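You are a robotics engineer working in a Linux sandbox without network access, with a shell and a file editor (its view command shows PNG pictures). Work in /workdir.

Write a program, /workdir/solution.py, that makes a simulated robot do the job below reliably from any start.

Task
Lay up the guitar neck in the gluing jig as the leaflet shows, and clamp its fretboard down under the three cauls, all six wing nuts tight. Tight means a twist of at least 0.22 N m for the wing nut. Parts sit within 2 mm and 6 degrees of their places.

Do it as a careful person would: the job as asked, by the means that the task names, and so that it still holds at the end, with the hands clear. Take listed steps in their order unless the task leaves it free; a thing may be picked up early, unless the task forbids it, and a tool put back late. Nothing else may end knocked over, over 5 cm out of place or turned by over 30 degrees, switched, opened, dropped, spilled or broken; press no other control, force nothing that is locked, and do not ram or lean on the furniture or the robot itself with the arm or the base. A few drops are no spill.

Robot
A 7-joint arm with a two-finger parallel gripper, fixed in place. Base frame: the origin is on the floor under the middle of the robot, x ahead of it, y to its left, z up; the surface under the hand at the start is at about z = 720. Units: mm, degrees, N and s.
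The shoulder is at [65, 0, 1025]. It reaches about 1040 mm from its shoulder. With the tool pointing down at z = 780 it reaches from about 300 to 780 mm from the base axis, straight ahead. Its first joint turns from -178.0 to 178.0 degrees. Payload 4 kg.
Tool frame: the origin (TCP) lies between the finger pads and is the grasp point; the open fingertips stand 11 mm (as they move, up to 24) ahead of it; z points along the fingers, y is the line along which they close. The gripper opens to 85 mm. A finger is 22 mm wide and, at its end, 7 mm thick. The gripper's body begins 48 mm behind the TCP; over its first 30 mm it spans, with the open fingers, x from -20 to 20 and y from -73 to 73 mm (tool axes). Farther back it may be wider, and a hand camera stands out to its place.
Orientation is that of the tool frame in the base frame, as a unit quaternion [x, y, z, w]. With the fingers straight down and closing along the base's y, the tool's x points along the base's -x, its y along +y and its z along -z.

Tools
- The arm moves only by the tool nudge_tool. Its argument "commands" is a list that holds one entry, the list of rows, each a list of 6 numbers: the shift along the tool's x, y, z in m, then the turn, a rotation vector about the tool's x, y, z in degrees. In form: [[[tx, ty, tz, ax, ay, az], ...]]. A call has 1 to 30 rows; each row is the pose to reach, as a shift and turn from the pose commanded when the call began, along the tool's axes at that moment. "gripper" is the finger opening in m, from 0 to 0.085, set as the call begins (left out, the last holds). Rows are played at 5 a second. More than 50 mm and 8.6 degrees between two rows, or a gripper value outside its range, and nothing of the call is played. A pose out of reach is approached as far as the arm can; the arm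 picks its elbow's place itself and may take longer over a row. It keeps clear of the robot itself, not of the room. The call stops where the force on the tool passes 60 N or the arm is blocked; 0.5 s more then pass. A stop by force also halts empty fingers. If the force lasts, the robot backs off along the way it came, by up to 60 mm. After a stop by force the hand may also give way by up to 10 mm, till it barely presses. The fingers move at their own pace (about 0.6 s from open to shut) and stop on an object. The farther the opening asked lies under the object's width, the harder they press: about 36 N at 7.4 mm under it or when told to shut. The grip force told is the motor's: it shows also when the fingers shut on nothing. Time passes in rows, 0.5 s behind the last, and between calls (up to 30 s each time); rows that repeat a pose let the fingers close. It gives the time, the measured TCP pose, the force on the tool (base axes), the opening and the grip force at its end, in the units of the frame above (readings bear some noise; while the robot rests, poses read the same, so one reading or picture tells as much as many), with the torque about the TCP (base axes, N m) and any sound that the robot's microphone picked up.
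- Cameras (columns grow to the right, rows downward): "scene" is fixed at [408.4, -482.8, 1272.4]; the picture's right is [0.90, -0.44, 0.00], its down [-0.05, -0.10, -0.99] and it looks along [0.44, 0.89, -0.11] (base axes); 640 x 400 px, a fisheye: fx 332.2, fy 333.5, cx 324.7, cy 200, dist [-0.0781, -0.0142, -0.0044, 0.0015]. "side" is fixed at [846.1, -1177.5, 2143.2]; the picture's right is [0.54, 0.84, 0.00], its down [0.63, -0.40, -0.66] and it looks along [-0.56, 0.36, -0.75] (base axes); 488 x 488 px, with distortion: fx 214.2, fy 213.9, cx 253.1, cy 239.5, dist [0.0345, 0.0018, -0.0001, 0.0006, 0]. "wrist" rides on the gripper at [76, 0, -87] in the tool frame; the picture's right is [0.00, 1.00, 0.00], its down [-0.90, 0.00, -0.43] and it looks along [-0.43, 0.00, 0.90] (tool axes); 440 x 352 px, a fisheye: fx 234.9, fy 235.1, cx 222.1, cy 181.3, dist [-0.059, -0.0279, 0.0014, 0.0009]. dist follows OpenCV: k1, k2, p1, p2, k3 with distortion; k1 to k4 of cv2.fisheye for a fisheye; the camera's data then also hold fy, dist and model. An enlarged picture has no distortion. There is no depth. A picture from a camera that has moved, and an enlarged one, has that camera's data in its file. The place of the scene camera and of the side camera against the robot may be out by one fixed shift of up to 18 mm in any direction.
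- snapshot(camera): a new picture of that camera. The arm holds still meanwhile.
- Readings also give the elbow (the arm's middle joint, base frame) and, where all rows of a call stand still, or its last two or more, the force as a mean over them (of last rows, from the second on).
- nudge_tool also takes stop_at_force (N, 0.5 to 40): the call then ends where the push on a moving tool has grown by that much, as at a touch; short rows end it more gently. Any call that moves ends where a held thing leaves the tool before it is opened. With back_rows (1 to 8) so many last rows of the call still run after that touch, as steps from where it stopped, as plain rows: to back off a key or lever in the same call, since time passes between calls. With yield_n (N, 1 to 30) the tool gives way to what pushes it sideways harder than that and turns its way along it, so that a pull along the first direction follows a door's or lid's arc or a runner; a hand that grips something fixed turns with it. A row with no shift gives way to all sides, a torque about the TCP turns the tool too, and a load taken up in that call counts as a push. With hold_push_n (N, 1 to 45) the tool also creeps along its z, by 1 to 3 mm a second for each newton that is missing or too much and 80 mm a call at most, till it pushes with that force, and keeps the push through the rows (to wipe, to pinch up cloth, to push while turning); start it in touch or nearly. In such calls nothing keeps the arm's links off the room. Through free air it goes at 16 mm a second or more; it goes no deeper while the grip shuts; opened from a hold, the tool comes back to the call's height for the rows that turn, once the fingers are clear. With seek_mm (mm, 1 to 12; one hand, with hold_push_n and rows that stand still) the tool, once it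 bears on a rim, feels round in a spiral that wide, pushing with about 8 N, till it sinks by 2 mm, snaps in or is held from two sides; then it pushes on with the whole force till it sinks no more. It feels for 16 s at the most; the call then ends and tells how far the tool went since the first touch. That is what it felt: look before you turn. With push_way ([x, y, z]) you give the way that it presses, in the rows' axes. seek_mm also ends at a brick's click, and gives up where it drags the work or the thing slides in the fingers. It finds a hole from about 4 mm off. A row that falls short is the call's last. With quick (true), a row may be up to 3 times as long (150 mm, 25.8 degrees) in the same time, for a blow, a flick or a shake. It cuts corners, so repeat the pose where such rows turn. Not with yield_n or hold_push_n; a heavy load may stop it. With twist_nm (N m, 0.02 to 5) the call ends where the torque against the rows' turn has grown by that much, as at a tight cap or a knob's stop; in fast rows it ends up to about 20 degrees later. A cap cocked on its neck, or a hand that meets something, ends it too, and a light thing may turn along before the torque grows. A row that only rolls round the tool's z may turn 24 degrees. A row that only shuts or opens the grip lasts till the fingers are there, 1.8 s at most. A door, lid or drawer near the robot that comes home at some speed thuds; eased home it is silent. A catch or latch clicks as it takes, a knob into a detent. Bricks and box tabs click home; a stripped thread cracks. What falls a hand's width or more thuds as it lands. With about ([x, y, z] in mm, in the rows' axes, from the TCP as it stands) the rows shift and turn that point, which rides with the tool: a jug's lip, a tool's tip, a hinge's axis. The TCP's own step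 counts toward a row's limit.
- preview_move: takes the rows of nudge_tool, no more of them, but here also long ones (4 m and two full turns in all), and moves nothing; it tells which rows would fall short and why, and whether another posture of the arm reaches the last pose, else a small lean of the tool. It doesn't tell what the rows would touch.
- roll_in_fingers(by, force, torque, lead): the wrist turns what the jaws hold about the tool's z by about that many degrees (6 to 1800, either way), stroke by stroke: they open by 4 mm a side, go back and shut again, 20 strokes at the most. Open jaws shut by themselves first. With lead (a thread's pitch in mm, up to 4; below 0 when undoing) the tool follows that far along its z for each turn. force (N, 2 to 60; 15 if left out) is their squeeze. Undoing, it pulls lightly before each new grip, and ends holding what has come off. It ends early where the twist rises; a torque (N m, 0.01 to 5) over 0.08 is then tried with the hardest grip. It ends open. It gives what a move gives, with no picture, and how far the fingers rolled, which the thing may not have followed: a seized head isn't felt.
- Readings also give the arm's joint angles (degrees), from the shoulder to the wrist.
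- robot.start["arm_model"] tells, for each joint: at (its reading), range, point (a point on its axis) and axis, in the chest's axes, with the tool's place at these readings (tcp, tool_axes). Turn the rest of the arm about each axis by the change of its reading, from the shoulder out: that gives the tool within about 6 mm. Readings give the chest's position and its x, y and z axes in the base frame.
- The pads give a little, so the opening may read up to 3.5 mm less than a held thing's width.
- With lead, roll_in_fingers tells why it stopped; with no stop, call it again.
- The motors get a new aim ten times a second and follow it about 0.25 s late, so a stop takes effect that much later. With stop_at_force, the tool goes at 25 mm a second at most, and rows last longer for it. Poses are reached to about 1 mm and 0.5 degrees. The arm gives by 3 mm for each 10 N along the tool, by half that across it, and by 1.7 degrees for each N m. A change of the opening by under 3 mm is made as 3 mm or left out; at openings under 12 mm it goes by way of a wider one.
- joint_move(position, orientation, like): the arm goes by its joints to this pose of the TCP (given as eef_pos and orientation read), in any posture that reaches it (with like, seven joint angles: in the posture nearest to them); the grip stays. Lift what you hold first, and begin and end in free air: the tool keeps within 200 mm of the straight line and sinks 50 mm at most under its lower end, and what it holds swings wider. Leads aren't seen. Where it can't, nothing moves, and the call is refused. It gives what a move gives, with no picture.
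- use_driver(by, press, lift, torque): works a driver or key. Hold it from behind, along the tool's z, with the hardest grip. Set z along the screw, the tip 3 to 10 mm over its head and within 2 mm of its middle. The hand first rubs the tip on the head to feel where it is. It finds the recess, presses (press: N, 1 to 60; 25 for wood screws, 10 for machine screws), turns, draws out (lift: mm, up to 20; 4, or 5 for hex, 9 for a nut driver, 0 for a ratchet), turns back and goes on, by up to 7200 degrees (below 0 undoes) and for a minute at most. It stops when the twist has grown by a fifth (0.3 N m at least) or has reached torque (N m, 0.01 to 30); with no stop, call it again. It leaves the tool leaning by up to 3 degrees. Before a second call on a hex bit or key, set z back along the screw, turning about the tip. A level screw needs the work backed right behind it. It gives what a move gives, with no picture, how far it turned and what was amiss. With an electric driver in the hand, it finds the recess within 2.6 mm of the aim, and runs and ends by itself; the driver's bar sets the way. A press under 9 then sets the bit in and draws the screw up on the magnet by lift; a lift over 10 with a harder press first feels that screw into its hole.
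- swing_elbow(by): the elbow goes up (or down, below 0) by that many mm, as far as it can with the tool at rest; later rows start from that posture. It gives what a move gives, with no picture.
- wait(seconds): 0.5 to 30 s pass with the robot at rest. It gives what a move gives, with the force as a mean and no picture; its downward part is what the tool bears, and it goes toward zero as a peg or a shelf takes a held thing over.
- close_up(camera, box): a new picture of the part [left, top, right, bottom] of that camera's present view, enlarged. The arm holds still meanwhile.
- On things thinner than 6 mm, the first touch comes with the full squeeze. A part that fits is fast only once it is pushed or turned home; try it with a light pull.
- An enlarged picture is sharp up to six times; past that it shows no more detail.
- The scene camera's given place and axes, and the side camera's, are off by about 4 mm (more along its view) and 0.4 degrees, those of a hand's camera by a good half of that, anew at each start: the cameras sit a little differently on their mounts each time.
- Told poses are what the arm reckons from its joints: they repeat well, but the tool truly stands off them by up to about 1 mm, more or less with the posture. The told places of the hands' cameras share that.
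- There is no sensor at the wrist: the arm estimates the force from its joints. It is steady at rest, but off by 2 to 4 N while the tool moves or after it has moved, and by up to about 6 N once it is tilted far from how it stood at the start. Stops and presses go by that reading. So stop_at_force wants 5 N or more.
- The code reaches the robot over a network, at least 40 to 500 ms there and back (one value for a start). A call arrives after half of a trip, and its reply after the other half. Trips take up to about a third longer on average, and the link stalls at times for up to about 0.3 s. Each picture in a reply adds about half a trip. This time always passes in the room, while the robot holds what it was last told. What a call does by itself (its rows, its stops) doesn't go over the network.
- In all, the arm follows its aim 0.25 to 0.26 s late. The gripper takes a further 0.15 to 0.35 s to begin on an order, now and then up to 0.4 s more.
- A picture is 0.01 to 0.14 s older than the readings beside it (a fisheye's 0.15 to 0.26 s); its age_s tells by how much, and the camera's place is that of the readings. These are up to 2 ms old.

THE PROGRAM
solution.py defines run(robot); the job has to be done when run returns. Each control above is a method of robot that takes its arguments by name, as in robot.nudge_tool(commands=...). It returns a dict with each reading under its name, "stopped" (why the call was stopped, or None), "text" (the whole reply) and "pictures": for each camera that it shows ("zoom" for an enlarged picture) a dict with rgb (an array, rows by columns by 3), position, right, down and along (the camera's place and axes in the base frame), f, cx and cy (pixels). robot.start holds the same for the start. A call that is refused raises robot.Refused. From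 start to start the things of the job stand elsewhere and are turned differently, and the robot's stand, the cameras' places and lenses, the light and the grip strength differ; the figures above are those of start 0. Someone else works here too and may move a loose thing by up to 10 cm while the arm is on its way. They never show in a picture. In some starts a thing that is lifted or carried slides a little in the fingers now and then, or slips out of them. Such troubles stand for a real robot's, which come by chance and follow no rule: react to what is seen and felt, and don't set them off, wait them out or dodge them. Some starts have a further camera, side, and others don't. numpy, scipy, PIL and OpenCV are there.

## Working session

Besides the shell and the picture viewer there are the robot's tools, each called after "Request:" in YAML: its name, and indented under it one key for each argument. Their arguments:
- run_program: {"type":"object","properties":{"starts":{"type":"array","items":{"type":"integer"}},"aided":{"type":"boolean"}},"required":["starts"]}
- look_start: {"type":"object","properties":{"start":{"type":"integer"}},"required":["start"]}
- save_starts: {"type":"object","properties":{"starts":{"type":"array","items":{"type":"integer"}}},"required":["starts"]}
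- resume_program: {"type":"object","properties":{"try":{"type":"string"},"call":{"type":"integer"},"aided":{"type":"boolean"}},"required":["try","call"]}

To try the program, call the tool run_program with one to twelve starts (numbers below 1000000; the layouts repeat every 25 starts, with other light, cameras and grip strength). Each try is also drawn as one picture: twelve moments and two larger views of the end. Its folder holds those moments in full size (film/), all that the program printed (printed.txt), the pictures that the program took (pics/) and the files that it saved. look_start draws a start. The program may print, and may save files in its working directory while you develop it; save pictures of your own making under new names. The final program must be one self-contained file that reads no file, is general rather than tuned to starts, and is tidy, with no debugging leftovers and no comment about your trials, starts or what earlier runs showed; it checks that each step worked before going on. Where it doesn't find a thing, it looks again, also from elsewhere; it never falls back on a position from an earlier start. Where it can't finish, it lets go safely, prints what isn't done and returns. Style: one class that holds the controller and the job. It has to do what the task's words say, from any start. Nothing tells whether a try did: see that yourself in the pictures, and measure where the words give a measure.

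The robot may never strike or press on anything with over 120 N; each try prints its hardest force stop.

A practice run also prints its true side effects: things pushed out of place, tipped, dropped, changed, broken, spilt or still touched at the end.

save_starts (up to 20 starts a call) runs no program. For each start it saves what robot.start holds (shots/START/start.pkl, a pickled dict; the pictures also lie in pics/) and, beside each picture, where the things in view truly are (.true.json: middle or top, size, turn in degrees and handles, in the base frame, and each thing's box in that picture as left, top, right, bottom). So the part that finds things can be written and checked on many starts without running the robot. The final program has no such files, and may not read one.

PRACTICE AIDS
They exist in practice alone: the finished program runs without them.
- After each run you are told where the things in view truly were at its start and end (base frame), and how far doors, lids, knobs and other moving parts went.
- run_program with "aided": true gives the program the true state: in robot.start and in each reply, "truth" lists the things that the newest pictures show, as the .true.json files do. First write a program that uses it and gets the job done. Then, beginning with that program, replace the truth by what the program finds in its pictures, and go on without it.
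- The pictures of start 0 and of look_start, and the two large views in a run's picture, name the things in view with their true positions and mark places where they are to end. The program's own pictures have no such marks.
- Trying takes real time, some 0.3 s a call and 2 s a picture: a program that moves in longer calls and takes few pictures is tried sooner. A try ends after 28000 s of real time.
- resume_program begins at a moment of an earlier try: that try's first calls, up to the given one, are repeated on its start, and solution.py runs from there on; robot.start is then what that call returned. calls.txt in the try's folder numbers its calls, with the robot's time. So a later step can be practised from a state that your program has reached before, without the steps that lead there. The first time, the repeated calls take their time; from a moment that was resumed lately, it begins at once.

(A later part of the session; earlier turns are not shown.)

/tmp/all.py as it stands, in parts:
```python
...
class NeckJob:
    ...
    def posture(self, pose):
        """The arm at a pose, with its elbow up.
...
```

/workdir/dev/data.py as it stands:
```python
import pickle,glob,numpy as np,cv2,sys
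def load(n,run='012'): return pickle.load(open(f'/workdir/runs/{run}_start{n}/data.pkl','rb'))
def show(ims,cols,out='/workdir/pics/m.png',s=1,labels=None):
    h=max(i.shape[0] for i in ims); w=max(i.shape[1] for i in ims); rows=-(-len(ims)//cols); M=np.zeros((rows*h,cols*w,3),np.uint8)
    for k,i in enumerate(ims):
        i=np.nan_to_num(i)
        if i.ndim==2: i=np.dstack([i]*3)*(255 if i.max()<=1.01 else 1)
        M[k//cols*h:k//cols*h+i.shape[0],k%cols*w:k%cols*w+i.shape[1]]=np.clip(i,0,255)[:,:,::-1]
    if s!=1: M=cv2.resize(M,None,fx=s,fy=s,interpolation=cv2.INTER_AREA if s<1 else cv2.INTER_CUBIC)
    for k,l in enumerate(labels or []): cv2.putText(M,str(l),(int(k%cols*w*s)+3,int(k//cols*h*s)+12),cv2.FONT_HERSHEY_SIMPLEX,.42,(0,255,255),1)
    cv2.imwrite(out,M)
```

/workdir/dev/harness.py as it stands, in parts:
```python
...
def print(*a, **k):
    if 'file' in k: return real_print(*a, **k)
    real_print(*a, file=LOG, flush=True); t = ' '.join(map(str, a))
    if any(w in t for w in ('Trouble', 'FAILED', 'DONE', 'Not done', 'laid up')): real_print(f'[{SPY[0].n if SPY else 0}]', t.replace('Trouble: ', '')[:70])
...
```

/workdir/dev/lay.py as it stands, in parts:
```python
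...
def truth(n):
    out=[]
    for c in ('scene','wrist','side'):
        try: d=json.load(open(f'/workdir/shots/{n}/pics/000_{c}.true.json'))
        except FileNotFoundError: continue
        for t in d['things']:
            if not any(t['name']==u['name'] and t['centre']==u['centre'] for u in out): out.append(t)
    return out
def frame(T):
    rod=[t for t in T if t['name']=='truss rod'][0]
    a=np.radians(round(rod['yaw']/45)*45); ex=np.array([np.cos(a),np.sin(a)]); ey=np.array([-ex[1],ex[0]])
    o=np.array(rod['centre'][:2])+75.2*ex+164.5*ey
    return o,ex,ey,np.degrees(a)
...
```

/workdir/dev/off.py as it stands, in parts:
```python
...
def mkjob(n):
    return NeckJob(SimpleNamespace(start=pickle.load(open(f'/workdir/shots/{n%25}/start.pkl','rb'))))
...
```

Request:
run_program:
  starts: [12,13,14,15,16,17,18,19,20,21,22,23]

```text
start 12: the program ran to its end; ended at 2054 s after 772 calls; force stops 0; side effects: none; picture: runs/047_start12/film.png
truly, at the start (base frame, mm): truss rod middle [477.0, 180.0, 733.0], turned -90.0 degrees; carbon strip middle [511.0, 180.0, 733.0], turned -90.0 degrees; carbon strip middle [545.0, 180.0, 733.0], turned -90.0 degrees; slotted fretboard middle [421.0, 180.0, 731.0], turned -90.0 degrees; bone nut middle [541.0, -44.0, 726.0], turned 130.0 degrees; cork-faced caul middle [495.0, -97.0, 729.0], turned -82.0 degrees; cork-faced caul middle [527.0, -217.0, 729.0], turned -83.0 degrees; cork-faced caul middle [562.0, -279.0, 729.0], turned -97.0 degrees; wing nut middle [389.0, 577.0, 727.0], turned -108.0 degrees; wing nut middle [583.0, 587.0, 727.0], turned 150.0 degrees; wing nut middle [389.0, 654.0, 727.0], turned -12.0 degrees; wing nut middle [441.0, 475.0, 728.0], turned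 43.0 degrees; wing nut middle [473.0, 593.0, 727.0], turned 6.0 degrees; wing nut middle [498.0, 511.0, 729.0], turned 19.0 degrees
truly, at the end (base frame, mm): truss rod middle [641.0, 109.0, 755.0], turned -90.0 degrees; carbon strip middle [627.0, 96.0, 755.0], turned -90.0 degrees; carbon strip middle [655.0, 96.0, 755.0], turned -90.0 degrees; slotted fretboard middle [641.0, 97.0, 763.0], turned -90.0 degrees; bone nut middle [641.0, 330.0, 763.0], turned 90.0 degrees; cork-faced caul middle [642.0, -66.0, 775.0], turned -90.0 degrees; cork-faced caul middle [641.0, 104.0, 775.0], turned -90.0 degrees; cork-faced caul middle [642.0, 275.0, 775.0], turned -90.0 degrees; wing nut middle [688.0, 275.0, 795.0], turned 92.0 degrees; wing nut middle [594.0, 105.0, 795.0], turned -30.0 degrees; wing nut middle [594.0, 275.0, 795.0], turned 13.0 degrees; wing nut middle [594.0, -65.0, 795.0], turned -55.0 degrees; wing nut middle [688.0, 105.0, 795.0], turned -14.0 degrees; wing nut middle [688.0, -65.0, 795.0], turned -1.0 degrees; leaflet middle [863.0, 178.0, 853.0], turned -82.0 degrees
truly, parts that move: right tool box catch turns from 0 (shut) to 100 (open) degrees: -0 at the start, -0 to -0 on the way, -0 at the end; tool box lid turns from 0 (shut) to 105 (open) degrees: -0 at the start, -0 to -0 on the way, -0 at the end
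The neck is laid up, and all six wing nuts are tight.

start 13: the program ran to its end; ended at 2198 s after 888 calls; force stops 0; side effects: none; picture: runs/047_start13/film.png
truly, at the start (base frame, mm): truss rod middle [477.0, 80.0, 733.0], turned -90.0 degrees; carbon strip middle [511.0, 80.0, 733.0], turned -90.0 degrees; carbon strip middle [550.0, 126.0, 730.0], turned -87.0 degrees; slotted fretboard middle [421.0, 80.0, 731.0], turned -90.0 degrees; bone nut middle [535.0, -131.0, 726.0], turned 82.0 degrees; cork-faced caul middle [601.0, -323.0, 729.0], turned -162.0 degrees; cork-faced caul middle [443.0, -208.0, 729.0], turned 69.0 degrees; cork-faced caul middle [515.0, -348.0, 729.0], turned 32.0 degrees; wing nut middle [647.0, 471.0, 727.0], turned 88.0 degrees; wing nut middle [379.0, 496.0, 727.0], turned -107.0 degrees; wing nut middle [527.0, 493.0, 727.0], turned 167.0 degrees; wing nut middle [358.0, 119.0, 727.0], turned -66.0 degrees; wing nut middle [488.0, 405.0, 728.0], turned 172.0 degrees; wing nut middle [453.0, 512.0, 727.0], turned 62.0 degrees
truly, at the end (base frame, mm): truss rod middle [641.0, 9.0, 755.0], turned -90.0 degrees; carbon strip middle [627.0, -5.0, 755.0], turned -90.0 degrees; carbon strip middle [655.0, -5.0, 755.0], turned -90.0 degrees; slotted fretboard middle [641.0, -3.0, 763.0], turned -90.0 degrees; bone nut middle [640.0, 229.0, 763.0], turned 90.0 degrees; cork-faced caul middle [641.0, 175.0, 775.0], turned -90.0 degrees; cork-faced caul middle [641.0, -166.0, 775.0], turned 90.0 degrees; cork-faced caul middle [640.0, 4.0, 775.0], turned 90.0 degrees; wing nut middle [594.0, -165.0, 795.0], turned -48.0 degrees; wing nut middle [688.0, 175.0, 795.0], turned 132.0 degrees;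 wing nut middle [688.0, 5.0, 795.0], turned 35.0 degrees; wing nut middle [594.0, 5.0, 795.0], turned -114.0 degrees; wing nut middle [688.0, -165.0, 795.0], turned 22.0 degrees; wing nut middle [594.0, 175.0, 795.0], turned -43.0 degrees; leaflet middle [847.0, 1.0, 853.0], turned -89.0 degrees
truly, parts that move: tool box lid turns from 0 (shut) to 105 (open) degrees: -0 at the start, -0 to -0 on the way, -0 at the end; right tool box catch turns from 0 (shut) to 100 (open) degrees: -0 at the start, -0 to -0 on the way, -0 at the end
Trouble: the caul is no longer where it was.
Trouble: the wing nut has not run down its thread.
Trouble: the wing nut has not run down its thread.
The neck is laid up, and all six wing nuts are tight.

start 14: the program ran to its end; ended at 2269 s after 864 calls; force stops 0; side effects: none; picture: runs/047_start14/film.png
truly, at the start (base frame, mm): truss rod middle [577.0, 80.0, 733.0], turned -90.0 degrees; carbon strip middle [611.0, 80.0, 733.0], turned -90.0 degrees; carbon strip middle [645.0, 80.0, 733.0], turned -90.0 degrees; slotted fretboard middle [521.0, 80.0, 731.0], turned -90.0 degrees; bone nut middle [466.0, -135.0, 726.0], turned -170.0 degrees; cork-faced caul middle [582.0, -185.0, 729.0], turned -96.0 degrees; cork-faced caul middle [575.0, -259.0, 729.0], turned -116.0 degrees; cork-faced caul middle [661.0, -342.0, 729.0], turned 77.0 degrees; wing nut middle [480.0, 350.0, 727.0], turned 74.0 degrees; wing nut middle [577.0, 433.0, 728.0], turned 153.0 degrees; wing nut middle [641.0, 559.0, 727.0], turned -108.0 degrees; wing nut middle [510.0, 497.0, 727.0], turned -176.0 degrees; wing nut middle [649.0, 314.0, 727.0], turned 12.0 degrees; wing nut middle [726.0, 461.0, 727.0], turned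 -65.0 degrees
truly, at the end (base frame, mm): truss rod middle [741.0, 8.0, 755.0], turned -90.0 degrees; carbon strip middle [727.0, -6.0, 755.0], turned -90.0 degrees; carbon strip middle [755.0, -5.0, 755.0], turned -90.0 degrees; slotted fretboard middle [742.0, -3.0, 763.0], turned -90.0 degrees; bone nut middle [741.0, 229.0, 763.0], turned 90.0 degrees; cork-faced caul middle [741.0, 6.0, 775.0], turned -90.0 degrees; cork-faced caul middle [741.0, 176.0, 775.0], turned -90.0 degrees; cork-faced caul middle [741.0, -164.0, 775.0], turned 90.0 degrees; wing nut middle [788.0, 175.0, 795.0], turned -110.0 degrees; wing nut middle [694.0, 5.0, 795.0], turned 143.0 degrees; wing nut middle [694.0, -165.0, 795.0], turned 95.0 degrees; wing nut middle [694.0, 175.0, 795.0], turned -143.0 degrees; wing nut middle [788.0, -165.0, 795.0], turned -5.0 degrees; wing nut middle [788.0, 5.0, 795.0], turned 33.0 degrees
truly, parts that move: tool box lid turns from 0 (shut) to 105 (open) degrees: -0 at the start, -0 to -0 on the way, -0 at the end
Trouble: the caul is no longer where it was.
Trouble: the fingers did not shut on the wing nut.
The neck is laid up, and all six wing nuts are tight.

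start 15: the program ran to its end; ended at 2403 s after 1356 calls; force stops 0; side effects: none; picture: runs/047_start15/film.png
truly, at the start (base frame, mm): truss rod middle [245.0, 429.0, 733.0], turned -45.0 degrees; carbon strip middle [270.0, 453.0, 733.0], turned -45.0 degrees; carbon strip middle [294.0, 477.0, 733.0], turned -45.0 degrees; slotted fretboard middle [206.0, 390.0, 731.0], turned -45.0 degrees; bone nut middle [448.0, 278.0, 726.0], turned -175.0 degrees; cork-faced caul middle [672.0, 249.0, 729.0], turned 165.0 degrees; cork-faced caul middle [440.0, 186.0, 729.0], turned 120.0 degrees; cork-faced caul middle [534.0, 121.0, 729.0], turned 4.0 degrees; wing nut middle [-82.0, 739.0, 727.0], turned 119.0 degrees; wing nut middle [76.0, 721.0, 727.0], turned -33.0 degrees; wing nut middle [118.0, 829.0, 727.0], turned 179.0 degrees; wing nut middle [94.0, 614.0, 727.0], turned 42.0 degrees; wing nut middle [8.0, 661.0, 728.0], turned -61.0 degrees; wing nut middle [0.0, 553.0, 727.0], turned 65.0 degrees
truly, at the end (base frame, mm): truss rod middle [412.0, 494.0, 755.0], turned -45.0 degrees; carbon strip middle [411.0, 475.0, 755.0], turned -45.0 degrees; carbon strip middle [431.0, 495.0, 755.0], turned -45.0 degrees; slotted fretboard middle [420.0, 486.0, 763.0], turned -45.0 degrees; bone nut middle [255.0, 651.0, 763.0], turned 134.0 degrees; cork-faced caul middle [672.0, 249.0, 729.0], turned 165.0 degrees; cork-faced caul middle [295.0, 613.0, 775.0], turned 135.0 degrees; cork-faced caul middle [534.0, 121.0, 729.0], turned 4.0 degrees; wing nut middle [-82.0, 739.0, 727.0], turned 119.0 degrees; wing nut middle [76.0, 721.0, 727.0], turned -33.0 degrees; wing nut middle [118.0, 829.0, 727.0], turned 179.0 degrees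; wing nut middle [94.0, 614.0, 727.0], turned 42.0 degrees; wing nut middle [8.0, 661.0, 728.0], turned -61.0 degrees; wing nut middle [0.0, 553.0, 727.0], turned 65.0 degrees
truly, parts that move: tool box lid turns from 0 (shut) to 105 (open) degrees: -0 at the start, -0 to -0 on the way, -0 at the end; right tool box catch turns from 0 (shut) to 100 (open) degrees: -0 at the start, -0 to -0 on the way, -0 at the end
Trouble: the carbon strip does not sit in its place.
Trouble: no caul was found.
Trouble: no caul was found.
Trouble: no caul was found.
Trouble: no caul was found.
Trouble: no caul was found.
Trouble: no caul was found.
Trouble: no caul was found.
Trouble: no caul was found.
Not done: a caul, a caul, a wing nut, a wing nut, tightening a pair of wing nuts, a wing nut, a wing nut, tightening a pair of wing nuts, a wing nut, a wing nut, tightening a pair of wing nuts, checking a pair of wing nuts, checking a pair of wing nuts, checking a pair of wing nuts, checking the bone nut.

start 16: the program ran to its end; ended at 652 s after 339 calls; force stops 0; side effects: none; picture: runs/047_start16/film.png
truly, at the start (base frame, mm): truss rod middle [422.0, 323.0, 733.0], turned -45.0 degrees; carbon strip middle [446.0, 347.0, 733.0], turned -45.0 degrees; carbon strip middle [470.0, 371.0, 733.0], turned -45.0 degrees; slotted fretboard middle [383.0, 283.0, 731.0], turned -45.0 degrees; bone nut middle [576.0, 305.0, 726.0], turned 43.0 degrees; cork-faced caul middle [645.0, 133.0, 729.0], turned -45.0 degrees; cork-faced caul middle [700.0, 64.0, 729.0], turned 145.0 degrees; cork-faced caul middle [770.0, 22.0, 729.0], turned 161.0 degrees; wing nut middle [272.0, 695.0, 727.0], turned -131.0 degrees; wing nut middle [141.0, 706.0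, 727.0], turned 138.0 degrees; wing nut middle [297.0, 542.0, 727.0], turned -43.0 degrees; wing nut middle [213.0, 650.0, 727.0], turned 134.0 degrees; wing nut middle [178.0, 564.0, 728.0], turned -39.0 degrees; wing nut middle [132.0, 650.0, 727.0], turned -139.0 degrees
truly, at the end (base frame, mm): truss rod middle [589.0, 389.0, 755.0], turned -45.0 degrees; carbon strip middle [588.0, 369.0, 755.0], turned -45.0 degrees; carbon strip middle [609.0, 389.0, 755.0], turned -45.0 degrees; slotted fretboard middle [597.0, 381.0, 763.0], turned -45.0 degrees; bone nut middle [576.0, 305.0, 726.0], turned 43.0 degrees; cork-faced caul middle [645.0, 133.0, 729.0], turned -45.0 degrees; cork-faced caul middle [700.0, 64.0, 729.0], turned 145.0 degrees; cork-faced caul middle [770.0, 22.0, 729.0], turned 161.0 degrees; wing nut middle [272.0, 695.0, 727.0], turned -131.0 degrees; wing nut middle [141.0, 706.0, 727.0], turned 138.0 degrees; wing nut middle [297.0, 542.0, 727.0], turned -43.0 degrees; wing nut middle [213.0, 650.0, 727.0], turned 134.0 degrees; wing nut middle [178.0, 564.0, 728.0], turned -39.0 degrees; wing nut middle [132.0, 650.0, 727.0], turned -139.0 degrees
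Trouble: the fingers did not get down beside the bone nut.
Trouble: the fingers did not get down beside the bone nut.
Trouble: the fingers did not get down beside the bone nut.
Trouble: the fingers did not get down beside the bone nut.
Trouble: the fingers did not get down beside the bone nut.
Trouble: the fingers did not get down beside the bone nut.
Trouble: the fingers did not get down beside the bone nut.
Trouble: the fingers did not get down beside the bone nut.
Not done: the bone nut, a caul, a caul, a caul, a wing nut, a wing nut, tightening a pair of wing nuts, a wing nut, a wing nut, tightening a pair of wing nuts, a wing nut, a wing nut, tightening a pair of wing nuts, checking a pair of wing nuts, checking a pair of wing nuts, checking a pair of wing nuts, checking the bone nut.

start 17: the program ran to its end; ended at 2114 s after 818 calls; force stops 0; side effects: none; picture: runs/047_start17/film.png
truly, at the start (base frame, mm): truss rod middle [281.0, 394.0, 733.0], turned -45.0 degrees; carbon strip middle [305.0, 418.0, 733.0], turned -45.0 degrees; carbon strip middle [329.0, 442.0, 733.0], turned -45.0 degrees; slotted fretboard middle [241.0, 354.0, 731.0], turned -45.0 degrees; bone nut middle [714.0, 260.0, 726.0], turned 116.0 degrees; cork-faced caul middle [445.0, 172.0, 729.0], turned -42.0 degrees; cork-faced caul middle [589.0, 101.0, 729.0], turned -66.0 degrees; cork-faced caul middle [536.0, 187.0, 729.0], turned -53.0 degrees; wing nut middle [-115.0, 706.0, 727.0], turned 138.0 degrees; wing nut middle [110.0, 754.0, 727.0], turned 31.0 degrees; wing nut middle [-52.0, 640.0, 727.0], turned -12.0 degrees; wing nut middle [-36.0, 574.0, 727.0], turned 125.0 degrees; wing nut middle [61.0, 545.0, 727.0], turned -132.0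 degrees; wing nut middle [68.0, 782.0, 727.0], turned -117.0 degrees
truly, at the end (base frame, mm): truss rod middle [447.0, 459.0, 755.0], turned -45.0 degrees; carbon strip middle [447.0, 440.0, 755.0], turned -45.0 degrees; carbon strip middle [467.0, 460.0, 755.0], turned -45.0 degrees; slotted fretboard middle [456.0, 451.0, 763.0], turned -45.0 degrees; bone nut middle [291.0, 616.0, 763.0], turned 135.0 degrees; cork-faced caul middle [570.0, 337.0, 775.0], turned -45.0 degrees; cork-faced caul middle [330.0, 578.0, 775.0], turned -45.0 degrees; cork-faced caul middle [450.0, 457.0, 775.0], turned -45.0 degrees; wing nut middle [603.0, 370.0, 795.0], turned 36.0 degrees; wing nut middle [417.0, 423.0, 795.0], turned 3.0 degrees; wing nut middle [296.0, 544.0, 795.0], turned 32.0 degrees; wing nut middle [363.0, 610.0, 795.0], turned 58.0 degrees; wing nut middle [483.0, 490.0, 795.0], turned -118.0 degrees; wing nut middle [537.0, 303.0, 795.0], turned 177.0 degrees; leaflet middle [519.0, 698.0, 853.0], turned -49.0 degrees
truly, parts that move: tool box lid turns from 0 (shut) to 105 (open) degrees: -0 at the start, -0 to -0 on the way, -0 at the end
Trouble: the caul is no longer where it was.
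The neck is laid up, and all six wing nuts are tight.

start 18: the program ran to its end; ended at 2640 s after 1172 calls; force stops 0; side effects: none; picture: runs/047_start18/film.png
truly, at the start (base frame, mm): truss rod middle [427.0, 80.0, 733.0], turned -90.0 degrees; carbon strip middle [461.0, 80.0, 733.0], turned -90.0 degrees; carbon strip middle [495.0, 80.0, 733.0], turned -90.0 degrees; slotted fretboard middle [371.0, 80.0, 731.0], turned -90.0 degrees; bone nut middle [309.0, -155.0, 726.0], turned -177.0 degrees; cork-faced caul middle [619.0, -330.0, 729.0], turned -122.0 degrees; cork-faced caul middle [412.0, -269.0, 729.0], turned -70.0 degrees; cork-faced caul middle [451.0, -347.0, 729.0], turned 79.0 degrees; wing nut middle [307.0, 225.0, 727.0], turned -61.0 degrees; wing nut middle [330.0, 370.0, 727.0], turned 71.0 degrees; wing nut middle [465.0, 452.0, 727.0], turned 109.0 degrees; wing nut middle [402.0, 523.0, 727.0], turned 73.0 degrees; wing nut middle [532.0, 521.0, 727.0], turned 34.0 degrees; wing nut middle [540.0, 452.0, 727.0], turned 148.0 degrees
truly, at the end (base frame, mm): truss rod middle [591.0, 8.0, 755.0], turned -90.0 degrees; carbon strip middle [577.0, -4.0, 755.0], turned -90.0 degrees; carbon strip middle [605.0, -4.0, 755.0], turned -90.0 degrees; slotted fretboard middle [591.0, -3.0, 763.0], turned -90.0 degrees; bone nut middle [309.0, -155.0, 726.0], turned -177.0 degrees; cork-faced caul middle [619.0, -330.0, 729.0], turned -122.0 degrees; cork-faced caul middle [412.0, -269.0, 729.0], turned -70.0 degrees; cork-faced caul middle [451.0, -347.0, 729.0], turned 79.0 degrees; wing nut middle [307.0, 225.0, 727.0], turned -61.0 degrees; wing nut middle [330.0, 370.0, 727.0], turned 71.0 degrees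; wing nut middle [465.0, 452.0, 727.0], turned 109.0 degrees; wing nut middle [402.0, 523.0, 727.0], turned 73.0 degrees; wing nut middle [532.0, 521.0, 727.0], turned 34.0 degrees; wing nut middle [540.0, 452.0, 727.0], turned 148.0 degrees; leaflet middle [796.0, 99.0, 853.0], turned -86.0 degrees
truly, parts that move: tool box lid turns from 0 (shut) to 105 (open) degrees: -0 at the start, -0 to -0 on the way, -0 at the end; right tool box catch turns from 0 (shut) to 100 (open) degrees: -0 at the start, -0 to -0 on the way, -0 at the end
Trouble: no bone nut was found.
Trouble: no bone nut was found.
Trouble: no bone nut was found.
Trouble: no bone nut was found.
Trouble: no bone nut was found.
Trouble: no bone nut was found.
Trouble: no bone nut was found.
Trouble: the hand has no room to take the bone nut.
Not done: the bone nut, a caul, a caul, a caul, a wing nut, a wing nut, tightening a pair of wing nuts, a wing nut, a wing nut, tightening a pair of wing nuts, a wing nut, a wing nut, tightening a pair of wing nuts, checking a pair of wing nuts, checking a pair of wing nuts, checking a pair of wing nuts, checking the bone nut.

start 19: the program ran to its end; ended at 588 s after 264 calls; force stops 0; side effects: none; picture: runs/047_start19/film.png
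truly, at the start (base frame, mm): truss rod middle [316.0, 429.0, 733.0], turned -45.0 degrees; carbon strip middle [340.0, 453.0, 733.0], turned -45.0 degrees; carbon strip middle [364.0, 477.0, 733.0], turned -45.0 degrees; slotted fretboard middle [276.0, 390.0, 731.0], turned -45.0 degrees; bone nut middle [696.0, 263.0, 726.0], turned 82.0 degrees; cork-faced caul middle [549.0, 281.0, 729.0], turned -121.0 degrees; cork-faced caul middle [582.0, 105.0, 729.0], turned 123.0 degrees; cork-faced caul middle [516.0, 161.0, 729.0], turned 130.0 degrees; wing nut middle [-37.0, 633.0, 727.0], turned -41.0 degrees; wing nut middle [146.0, 643.0, 729.0], turned -155.0 degrees; wing nut middle [24.0, 749.0, 727.0], turned -65.0 degrees; wing nut middle [104.0, 779.0, 727.0], turned 16.0 degrees; wing nut middle [-18.0, 692.0, 727.0], turned 117.0 degrees; wing nut middle [58.0, 566.0, 726.0], turned -76.0 degrees
truly, at the end (base frame, mm): truss rod middle [478.0, 499.0, 760.0], turned -45.0 degrees; carbon strip middle [340.0, 453.0, 733.0], turned -45.0 degrees; carbon strip middle [364.0, 477.0, 733.0], turned -45.0 degrees; slotted fretboard middle [276.0, 390.0, 731.0], turned -45.0 degrees; bone nut middle [696.0, 263.0, 726.0], turned 82.0 degrees; cork-faced caul middle [549.0, 281.0, 729.0], turned -121.0 degrees; cork-faced caul middle [582.0, 105.0, 729.0], turned 123.0 degrees; cork-faced caul middle [516.0, 161.0, 729.0], turned 130.0 degrees; wing nut middle [-37.0, 633.0, 727.0], turned -41.0 degrees; wing nut middle [146.0, 643.0, 729.0], turned -155.0 degrees; wing nut middle [24.0, 749.0, 727.0], turned -65.0 degrees; wing nut middle [104.0, 779.0, 727.0], turned 16.0 degrees; wing nut middle [-18.0, 692.0, 727.0], turned 117.0 degrees; wing nut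 middle [58.0, 566.0, 726.0], turned -76.0 degrees; leaflet middle [579.0, 671.0, 853.0], turned -49.0 degrees
Trouble: the truss rod does not sit in its place.
Trouble: the fingers did not shut on the truss rod.
Trouble: the fingers did not shut on the truss rod.
Trouble: the truss rod slipped out of the fingers.
Trouble: the truss rod does not sit in its place.
Trouble: the truss rod slipped out of the fingers.
Trouble: the truss rod does not sit in its place.
Trouble: the fingers did not shut on the truss rod.
Not done: the truss rod, a carbon strip, a carbon strip, the fretboard, the bone nut, a caul, a caul, a caul, a wing nut, a wing nut, tightening a pair of wing nuts, a wing nut, a wing nut, tightening a pair of wing nuts, a wing nut, a wing nut, tightening a pair of wing nuts, checking a pair of wing nuts, checking a pair of wing nuts, checking a pair of wing nuts, checking the bone nut.

start 20: the program ran to its end; ended at 2084 s after 824 calls; force stops 0; side effects: none; picture: runs/047_start20/film.png
truly, at the start (base frame, mm): truss rod middle [281.0, 394.0, 733.0], turned -45.0 degrees; carbon strip middle [305.0, 418.0, 733.0], turned -45.0 degrees; carbon strip middle [329.0, 442.0, 733.0], turned -45.0 degrees; slotted fretboard middle [241.0, 354.0, 731.0], turned -45.0 degrees; cork-faced caul middle [492.0, 220.0, 729.0], turned -43.0 degrees; cork-faced caul middle [490.0, 150.0, 729.0], turned 134.0 degrees; cork-faced caul middle [575.0, 94.0, 729.0], turned 58.0 degrees; wing nut middle [146.0, 590.0, 727.0], turned 18.0 degrees; wing nut middle [140.0, 828.0, 727.0], turned -167.0 degrees; wing nut middle [-71.0, 670.0, 727.0], turned -154.0 degrees; wing nut middle [-7.0, 686.0, 727.0], turned 98.0 degrees; wing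 nut middle [33.0, 547.0, 731.0], turned 150.0 degrees; wing nut middle [76.0, 597.0, 729.0], turned -135.0 degrees
truly, at the end (base frame, mm): truss rod middle [447.0, 459.0, 755.0], turned -45.0 degrees; carbon strip middle [447.0, 440.0, 755.0], turned -45.0 degrees; carbon strip middle [466.0, 460.0, 755.0], turned -45.0 degrees; slotted fretboard middle [455.0, 451.0, 763.0], turned -45.0 degrees; bone nut middle [291.0, 615.0, 763.0], turned 135.0 degrees; cork-faced caul middle [449.0, 456.0, 775.0], turned -45.0 degrees; cork-faced caul middle [570.0, 336.0, 775.0], turned 135.0 degrees; cork-faced caul middle [330.0, 577.0, 775.0], turned 135.0 degrees; wing nut middle [296.0, 544.0, 795.0], turned 39.0 degrees; wing nut middle [603.0, 370.0, 795.0], turned 104.0 degrees; wing nut middle [483.0, 490.0, 795.0], turned 32.0 degrees; wing nut middle [537.0, 303.0, 795.0], turned 45.0 degrees; wing nut middle [363.0, 610.0, 795.0], turned 74.0 degrees; wing nut middle [417.0, 423.0, 795.0], turned -157.0 degrees; leaflet middle [596.0, 602.0, 853.0], turned -48.0 degrees
truly, parts that move: tool box lid turns from 0 (shut) to 105 (open) degrees: -0 at the start, -0 to -0 on the way, -0 at the end
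The neck is laid up, and all six wing nuts are tight.

start 21: the program ran to its end; ended at 35 s after 32 calls; force stops 0; side effects: none; picture: runs/047_start21/film.png
truly, at the start (base frame, mm): truss rod middle [316.0, 359.0, 733.0], turned -45.0 degrees; carbon strip middle [340.0, 383.0, 733.0], turned -45.0 degrees; carbon strip middle [364.0, 407.0, 733.0], turned -45.0 degrees; slotted fretboard middle [276.0, 319.0, 731.0], turned -45.0 degrees; bone nut middle [578.0, 192.0, 726.0], turned -147.0 degrees; cork-faced caul middle [508.0, 126.0, 729.0], turned -37.0 degrees; cork-faced caul middle [555.0, 99.0, 729.0], turned -49.0 degrees; cork-faced caul middle [606.0, 29.0, 729.0], turned -22.0 degrees; wing nut middle [188.0, 575.0, 727.0], turned -147.0 degrees; wing nut middle [187.0, 766.0, 727.0], turned 12.0 degrees; wing nut middle [103.0, 659.0, 727.0], turned -123.0 degrees; wing nut middle [23.0, 669.0, 727.0], turned -12.0 degrees; wing nut middle [13.0, 540.0, 727.0], turned -120.0 degrees; wing nut middle [47.0, 485.0, 727.0], turned -104.0 degrees
truly, at the end (base frame, mm): truss rod middle [316.0, 359.0, 733.0], turned -45.0 degrees; carbon strip middle [340.0, 383.0, 733.0], turned -45.0 degrees; carbon strip middle [364.0, 407.0, 733.0], turned -45.0 degrees; slotted fretboard middle [276.0, 319.0, 731.0], turned -45.0 degrees; bone nut middle [578.0, 192.0, 726.0], turned -147.0 degrees; cork-faced caul middle [508.0, 126.0, 729.0], turned -37.0 degrees; cork-faced caul middle [555.0, 99.0, 729.0], turned -49.0 degrees; cork-faced caul middle [606.0, 29.0, 729.0], turned -22.0 degrees; wing nut middle [188.0, 575.0, 727.0], turned -147.0 degrees; wing nut middle [187.0, 766.0, 727.0], turned 12.0 degrees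; wing nut middle [103.0, 659.0, 727.0], turned -123.0 degrees; wing nut middle [23.0, 669.0, 727.0], turned -12.0 degrees; wing nut middle [13.0, 540.0, 727.0], turned -120.0 degrees; wing nut middle [47.0, 485.0, 727.0], turned -104.0 degrees
Trouble: the arm was stopped on its way.
Trouble: the arm was stopped on its way.
Trouble: the arm was stopped on its way.
Trouble: the arm was stopped on its way.
Trouble: the arm was stopped on its way.
Trouble: the arm was stopped on its way.
Trouble: the arm was stopped on its way.
Trouble: the arm was stopped on its way.
Trouble: the arm was stopped on its way.
Trouble: the arm was stopped on its way.
Trouble: the arm was stopped on its way.
Trouble: the arm was stopped on its way.
Trouble: the arm was stopped on its way.
Trouble: the arm was stopped on its way.
Trouble: the arm was stopped on its way.
Trouble: the arm was stopped on its way.
Not done: finding the jig, the truss rod, a carbon strip, a carbon strip, the fretboard, the bone nut, a caul, a caul, a caul, a wing nut, a wing nut, tightening a pair of wing nuts, a wing nut, a wing nut, tightening a pair of wing nuts, a wing nut, a wing nut, tightening a pair of wing nuts, checking a pair of wing nuts, checking a pair of wing nuts, checking a pair of wing nuts, checking the bone nut.

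start 22: the program ran to its end; ended at 2189 s after 873 calls; force stops 0; side effects: none; picture: runs/047_start22/film.png
truly, at the start (base frame, mm): truss rod middle [352.0, 394.0, 733.0], turned -45.0 degrees; carbon strip middle [376.0, 418.0, 733.0], turned -45.0 degrees; carbon strip middle [400.0, 442.0, 733.0], turned -45.0 degrees; slotted fretboard middle [312.0, 354.0, 731.0], turned -45.0 degrees; bone nut middle [641.0, 177.0, 726.0], turned -37.0 degrees; cork-faced caul middle [536.0, 161.0, 729.0], turned -14.0 degrees; cork-faced caul middle [731.0, 193.0, 729.0], turned 116.0 degrees; cork-faced caul middle [613.0, 70.0, 729.0], turned -62.0 degrees; wing nut middle [113.0, 741.0, 727.0], turned 148.0 degrees; wing nut middle [197.0, 598.0, 727.0], turned -63.0 degrees; wing nut middle [183.0, 708.0, 727.0], turned 42.0 degrees; wing nut middle [112.0, 522.0, 727.0], turned -143.0 degrees; wing nut middle [132.0, 805.0, 727.0], turned -54.0 degrees
truly, at the end (base frame, mm): truss rod middle [519.0, 459.0, 755.0], turned -45.0 degrees; carbon strip middle [517.0, 440.0, 755.0], turned -45.0 degrees; carbon strip middle [537.0, 460.0, 755.0], turned -45.0 degrees; slotted fretboard middle [526.0, 451.0, 763.0], turned -45.0 degrees; bone nut middle [362.0, 615.0, 763.0], turned -45.0 degrees; cork-faced caul middle [521.0, 458.0, 775.0], turned -45.0 degrees; cork-faced caul middle [642.0, 337.0, 775.0], turned 135.0 degrees; cork-faced caul middle [400.0, 577.0, 775.0], turned -45.0 degrees; wing nut middle [554.0, 490.0, 795.0], turned 42.0 degrees; wing nut middle [607.0, 303.0, 795.0], turned -168.0 degrees; wing nut middle [674.0, 370.0, 795.0], turned -114.0 degrees; wing nut middle [367.0, 544.0, 795.0], turned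 -24.0 degrees; wing nut middle [434.0, 610.0, 795.0], turned -53.0 degrees; wing nut middle [487.0, 423.0, 795.0], turned -129.0 degrees
truly, parts that move: tool box lid turns from 0 (shut) to 105 (open) degrees: -0 at the start, -0 to -0 on the way, -0 at the end
Trouble: the wing nut is no longer where it was.
Trouble: the wing nut has slipped out.
The neck is laid up, and all six wing nuts are tight.

start 23: the program ran to its end; ended at 2140 s after 866 calls; force stops 0; side effects: none; picture: runs/047_start23/film.png
truly, at the start (base frame, mm): truss rod middle [281.0, 323.0, 733.0], turned -45.0 degrees; carbon strip middle [305.0, 347.0, 733.0], turned -45.0 degrees; carbon strip middle [329.0, 371.0, 733.0], turned -45.0 degrees; slotted fretboard middle [241.0, 283.0, 731.0], turned -45.0 degrees; bone nut middle [491.0, 189.0, 726.0], turned -32.0 degrees; cork-faced caul middle [493.0, 129.0, 729.0], turned 142.0 degrees; cork-faced caul middle [554.0, -13.0, 729.0], turned -54.0 degrees; cork-faced caul middle [616.0, 131.0, 729.0], turned -36.0 degrees; wing nut middle [130.0, 591.0, 727.0], turned 145.0 degrees; wing nut middle [57.0, 704.0, 727.0], turned -18.0 degrees; wing nut middle [-50.0, 558.0, 727.0], turned -96.0 degrees; wing nut middle [171.0, 557.0, 727.0], turned 122.0 degrees; wing nut middle [138.0, 697.0, 727.0], turned -12.0 degrees; wing nut middle [22.0, 642.0, 727.0], turned -83.0 degrees
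truly, at the end (base frame, mm): truss rod middle [447.0, 389.0, 755.0], turned -45.0 degrees; carbon strip middle [447.0, 370.0, 755.0], turned -45.0 degrees; carbon strip middle [466.0, 389.0, 755.0], turned -45.0 degrees; slotted fretboard middle [456.0, 380.0, 763.0], turned -45.0 degrees; bone nut middle [291.0, 545.0, 763.0], turned -45.0 degrees; cork-faced caul middle [570.0, 265.0, 775.0], turned 135.0 degrees; cork-faced caul middle [451.0, 386.0, 775.0], turned -45.0 degrees; cork-faced caul middle [330.0, 506.0, 775.0], turned -45.0 degrees; wing nut middle [417.0, 353.0, 795.0], turned 7.0 degrees; wing nut middle [296.0, 473.0, 795.0], turned 39.0 degrees; wing nut middle [483.0, 419.0, 795.0], turned 54.0 degrees; wing nut middle [537.0, 233.0, 795.0], turned -6.0 degrees; wing nut middle [603.0, 299.0, 795.0], turned 15.0 degrees; wing nut middle [363.0, 539.0, 795.0], turned -178.0 degrees; leaflet middle [506.0, 631.0, 853.0], turned -48.0 degrees
truly, parts that move: tool box lid turns from 0 (shut) to 105 (open) degrees: -0 at the start, -0 to -0 on the way, -0 at the end; right tool box catch turns from 0 (shut) to 100 (open) degrees: -0 at the start, -0 to -0 on the way, -0 at the end
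Trouble: the wing nut slipped out of the fingers.
The neck is laid up, and all six wing nuts are tight.
```

```bash
cd /workdir/runs; ls | grep 047; ls 047_start21 047_start21/pics; head -c 2500 047_start21/calls.txt; echo; cat /workdir/dev/lay.py
```

```text
047_start12
047_start13
047_start14
047_start15
047_start16
047_start17
047_start18
047_start19
047_start20
047_start21
047_start22
047_start23
047_start21:
calls.txt
film
film.png
pics
printed.txt
solution.py

047_start21/pics:
000_scene.json
000_scene.png
000_side.json
000_side.png
000_wrist.json
000_wrist.png
1 1.2 s nudge_tool
2 2.4 s nudge_tool
3 3.6 s nudge_tool
4 4.7 s nudge_tool
5 5.9 s nudge_tool
6 7.1 s nudge_tool
7 8.2 s nudge_tool
8 9.3 s nudge_tool
9 10.3 s nudge_tool
10 11.3 s nudge_tool
11 12.3 s nudge_tool
12 13.5 s nudge_tool
13 14.6 s nudge_tool
14 15.7 s nudge_tool
15 16.9 s nudge_tool
16 18.3 s nudge_tool
17 19.4 s nudge_tool
18 20.5 s nudge_tool
19 21.7 s nudge_tool
20 22.8 s nudge_tool
21 23.8 s nudge_tool
22 24.8 s nudge_tool
23 25.8 s nudge_tool
24 26.8 s nudge_tool
25 27.8 s nudge_tool
26 28.8 s nudge_tool
27 29.8 s nudge_tool
28 30.8 s nudge_tool
29 31.8 s nudge_tool
30 32.8 s nudge_tool
31 33.8 s nudge_tool
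32 34.8 s nudge_tool

import json,glob,numpy as np,pickle
def truth(n):
    out=[]
    for c in ('scene','wrist','side'):
        try: d=json.load(open(f'/workdir/shots/{n}/pics/000_{c}.true.json'))
        except FileNotFoundError: continue
        for t in d['things']:
            if not any(t['name']==u['name'] and t['centre']==u['centre'] for u in out): out.append(t)
    return out
def frame(T):
    rod=[t for t in T if t['name']=='truss rod'][0]
    a=np.radians(round(rod['yaw']/45)*45); ex=np.array([np.cos(a),np.sin(a)]); ey=np.array([-ex[1],ex[0]])
    o=np.array(rod['centre'][:2])+75.2*ex+164.5*ey
    return o,ex,ey,np.degrees(a)
if __name__=='__main__':
  for n in range(12):
    T=truth(n); o,ex,ey,a=frame(T); s=pickle.load(open(f'/workdir/shots/{n}/start.pkl','rb'))
    rb=-o; print(n,'O',o.round(),'yaw',a,'robot in J',round(rb@ex),round(rb@ey),'tcp',s['eef_pos'],'chest',s['chest position'], list(s['pictures']))
    for nm in ('carbon strip','bone nut','cork-faced caul','wing nut'):
        print('    ',nm,' '.join(f"({(np.array(t['centre'][:2])-o)@ex:.0f},{(np.array(t['centre'][:2])-o)@ey:.0f},z{t['centre'][2]-720:.0f},y{(t['yaw']-a+180)%360-180:.0f},t{t['tilt']},r{np.hypot(*t['centre'][:2]):.0f})" for t in T if t['name']==nm))
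  print(set(t['name'] for n in range(12) for t in truth(n)))
```

View /workdir/runs/047_start21/film.png

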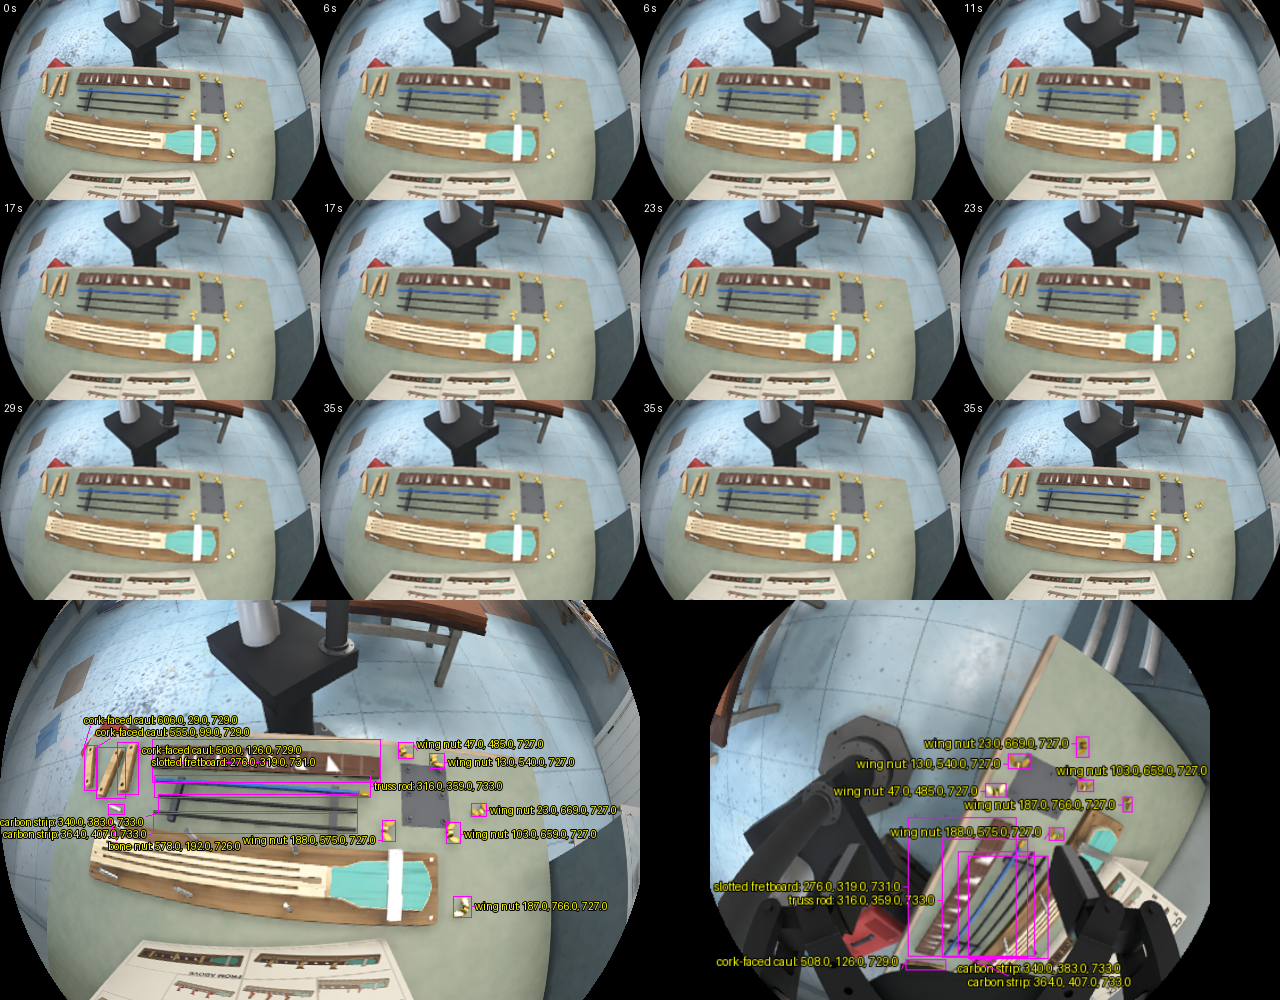

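Request:
save_starts:
  starts: [12,13,14,15,16,17,18,19,20,21,22,23]

```text
shots/12: start.pkl, pics/000_scene.true.json, pics/000_wrist.true.json, pics/000_side.true.json
shots/13: start.pkl, pics/000_scene.true.json, pics/000_wrist.true.json, pics/000_side.true.json
shots/14: start.pkl, pics/000_scene.true.json, pics/000_wrist.true.json, pics/000_side.true.json
shots/15: start.pkl, pics/000_scene.true.json, pics/000_wrist.true.json, pics/000_side.true.json
shots/16: start.pkl, pics/000_scene.true.json, pics/000_wrist.true.json, pics/000_side.true.json
shots/17: start.pkl, pics/000_scene.true.json, pics/000_wrist.true.json, pics/000_side.true.json
shots/18: start.pkl, pics/000_scene.true.json, pics/000_wrist.true.json, pics/000_side.true.json
shots/19: start.pkl, pics/000_scene.true.json, pics/000_wrist.true.json, pics/000_side.true.json
shots/20: start.pkl, pics/000_scene.true.json, pics/000_wrist.true.json, pics/000_side.true.json
shots/21: start.pkl, pics/000_scene.true.json, pics/000_wrist.true.json, pics/000_side.true.json
shots/22: start.pkl, pics/000_scene.true.json, pics/000_wrist.true.json, pics/000_side.true.json
shots/23: start.pkl, pics/000_scene.true.json, pics/000_wrist.true.json, pics/000_side.true.json
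```

```bash
cd /workdir/dev; python3 - <<'EOF'
from off import *
for n in range(24):
    s=pickle.load(open(f'/workdir/shots/{n}/start.pkl','rb')); j=mkjob(n); o,ex,ey,a=frame(truth(n)); sh=j.shoulder[:2]-o
    print(n,'shoulder',j.shoulder.round(),'inJ',round(sh@ex),round(sh@ey),'tcp',s['eef_pos'],'j',s['joint angles'],'post',j.posture(j.tool).round(0))
EOF
```

```text
0 shoulder [  66.    0. 1025.] inJ 1 -595 tcp [38.9, 458.1, 1001.9] j [91.3, 22.6, -1.8, 86.4, 0.7, 71.0, 86.8] post [541.  23.  93.  19.   0.  71.  87.]
1 shoulder [  59.   -5. 1025.] inJ 0 -654 tcp [441.9, 157.6, 1059.2] j [-11.8, 20.7, -48.7, 86.1, 15.7, 80.1, 142.1] post [539.  15.  23.  12.  -0.  78. 157.]
2 shoulder [  64.   -4. 1025.] inJ 52 -599 tcp [344.1, 305.3, 1072.6] j [44.5, 14.8, -3.1, 84.4, 0.7, 80.9, 132.4] post [549.  15.  48.   9.   0.  81. 132.]
3 shoulder [  65.   -2. 1025.] inJ 107 -577 tcp [230.6, 397.9, 1059.5] j [65.5, 17.1, -1.5, 83.5, 0.4, 79.3, 112.9] post [553.  17.  67.  11.   0.  79. 113.]
4 shoulder [  65.   -2. 1025.] inJ 7 -527 tcp [257.6, 380.8, 1086.7] j [64.9, 16.0, 3.4, 79.9, -1.0, 84.1, 118.5] post [567.  16.  63.   6.   0.  84. 117.]
5 shoulder [  63.   -4. 1025.] inJ -198 -650 tcp [393.8, 248.5, 1099.9] j [30.6, 14.5, -8.0, 79.9, 2.0, 85.8, 141.4] post [567.  14.  37.   4.   0.  86. 143.]
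6 shoulder [  63.   -4. 1025.] inJ 3 -600 tcp [378.9, 291.4, 1008.7] j [36.3, 19.2, -8.2, 90.5, 2.9, 70.6, 135.0] post [523.  19.  43.  19.   0.  71. 137.]
7 shoulder [  65.   -2. 1025.] inJ -248 -597 tcp [219.8, 403.6, 1070.8] j [67.5, 17.1, -0.9, 81.4, 0.2, 81.5, 111.6] post [561.  17.  69.   9.   0.  81. 111.]
8 shoulder [  58.   -5. 1025.] inJ 60 -584 tcp [442.5, 126.3, 1030.0] j [-24.1, 25.0, -61.8, 91.8, 22.4, 76.8, 139.4] post [514.  15.  19.  17.   0.  73. 161.]
9 shoulder [  64.   -4. 1025.] inJ 109 -578 tcp [337.2, 273.2, 1005.5] j [42.6, 13.5, -2.2, 98.7, 0.5, 67.7, 135.0] post [486.  13.  45.  22.   0.  68. 135.]
10 shoulder [  64.   -3. 1025.] inJ 52 -648 tcp [309.1, 297.9, 1095.2] j [49.3, 10.4, -0.8, 85.8, 0.1, 83.8, 129.9] post [543.  10.  51.   6.   0.  84. 129.]
11 shoulder [  58.   -5. 1025.] inJ 60 -584 tcp [436.0, 144.8, 1098.4] j [-22.6, 23.9, -66.7, 81.3, 21.9, 88.9, 137.4] post [559.  13.  22.   5.   0.  85. 158.]
12 shoulder [  65.   -2. 1025.] inJ 107 -576 tcp [210.6, 408.6, 1088.0] j [68.5, 17.0, -1.5, 78.4, 0.4, 84.6, 110.0] post [573.  17.  70.   5.   0.  85. 110.]
13 shoulder [  65.   -3. 1025.] inJ 7 -577 tcp [283.7, 387.0, 1002.8] j [59.3, 21.0, -0.6, 88.5, 0.2, 70.5, 120.0] post [531.  21.  61.  20.   0.  70. 119.]
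14 shoulder [  57.   -5. 1025.] inJ 10 -684 tcp [463.9, 83.6, 1037.6] j [-30.0, 26.3, -62.6, 89.1, 23.6, 78.9, 145.3] post [526.  15.  12.  15.   0.  74. 168.]
15 shoulder [  65.   -2. 1025.] inJ 102 -596 tcp [233.3, 396.2, 1091.3] j [69.1, 16.4, 4.1, 78.7, -1.2, 84.9, 114.9] post [573.  16.  67.   5.   0.  85. 113.]
16 shoulder [  57.   -5. 1025.] inJ -101 -654 tcp [448.6, 100.5, 1032.5] j [-28.8, 25.3, -63.5, 91.6, 23.0, 77.5, 142.4] post [515.  14.  15.  17.   0.  73. 165.]
17 shoulder [  64.   -3. 1025.] inJ 53 -599 tcp [308.4, 341.2, 1055.3] j [52.5, 15.8, -1.8, 86.1, 0.5, 78.1, 125.7] post [542.  16.  55.  12.   0.  78. 125.]
18 shoulder [  62.   -5. 1025.] inJ 10 -530 tcp [398.4, 235.8, 1099.9] j [20.7, 14.7, -19.0, 80.3, 4.8, 85.8, 140.5] post [565.  14.  36.   4.  -0.  86. 144.]
19 shoulder [  64.   -4. 1025.] inJ 52 -649 tcp [355.9, 291.4, 1057.4] j [41.5, 14.9, -3.8, 87.0, 1.0, 78.1, 134.7] post [538.  15.  45.  12.   0.  78. 135.]
20 shoulder [  66.    0. 1025.] inJ 51 -595 tcp [-68.7, 427.5, 999.4] j [90.5, 23.1, -23.5, 88.5, 9.6, 70.5, 64.5] post [531.  21. 108.  20.  -0.  70.  72.]
21 shoulder [  66.    0. 1025.] inJ 1 -595 tcp [-60.8, 417.3, 1098.1] j [90.7, 18.2, -22.2, 76.4, 6.8, 86.7, 67.7] post [580.  17. 107.   4.   0.  86.  73.]
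22 shoulder [  65.    1. 1025.] inJ 0 -645 tcp [-5.2, 444.1, 996.7] j [92.7, 21.8, -7.8, 88.8, 3.1, 69.5, 78.9] post [529.  21.  99.  21.  -0.  69.  81.]
23 shoulder [  66.    0. 1025.] inJ 1 -545 tcp [-51.5, 430.8, 1015.1] j [90.3, 21.7, -20.2, 86.9, 7.7, 72.8, 68.5] post [538.  20. 105.  17.   0.  73.  75.]
```

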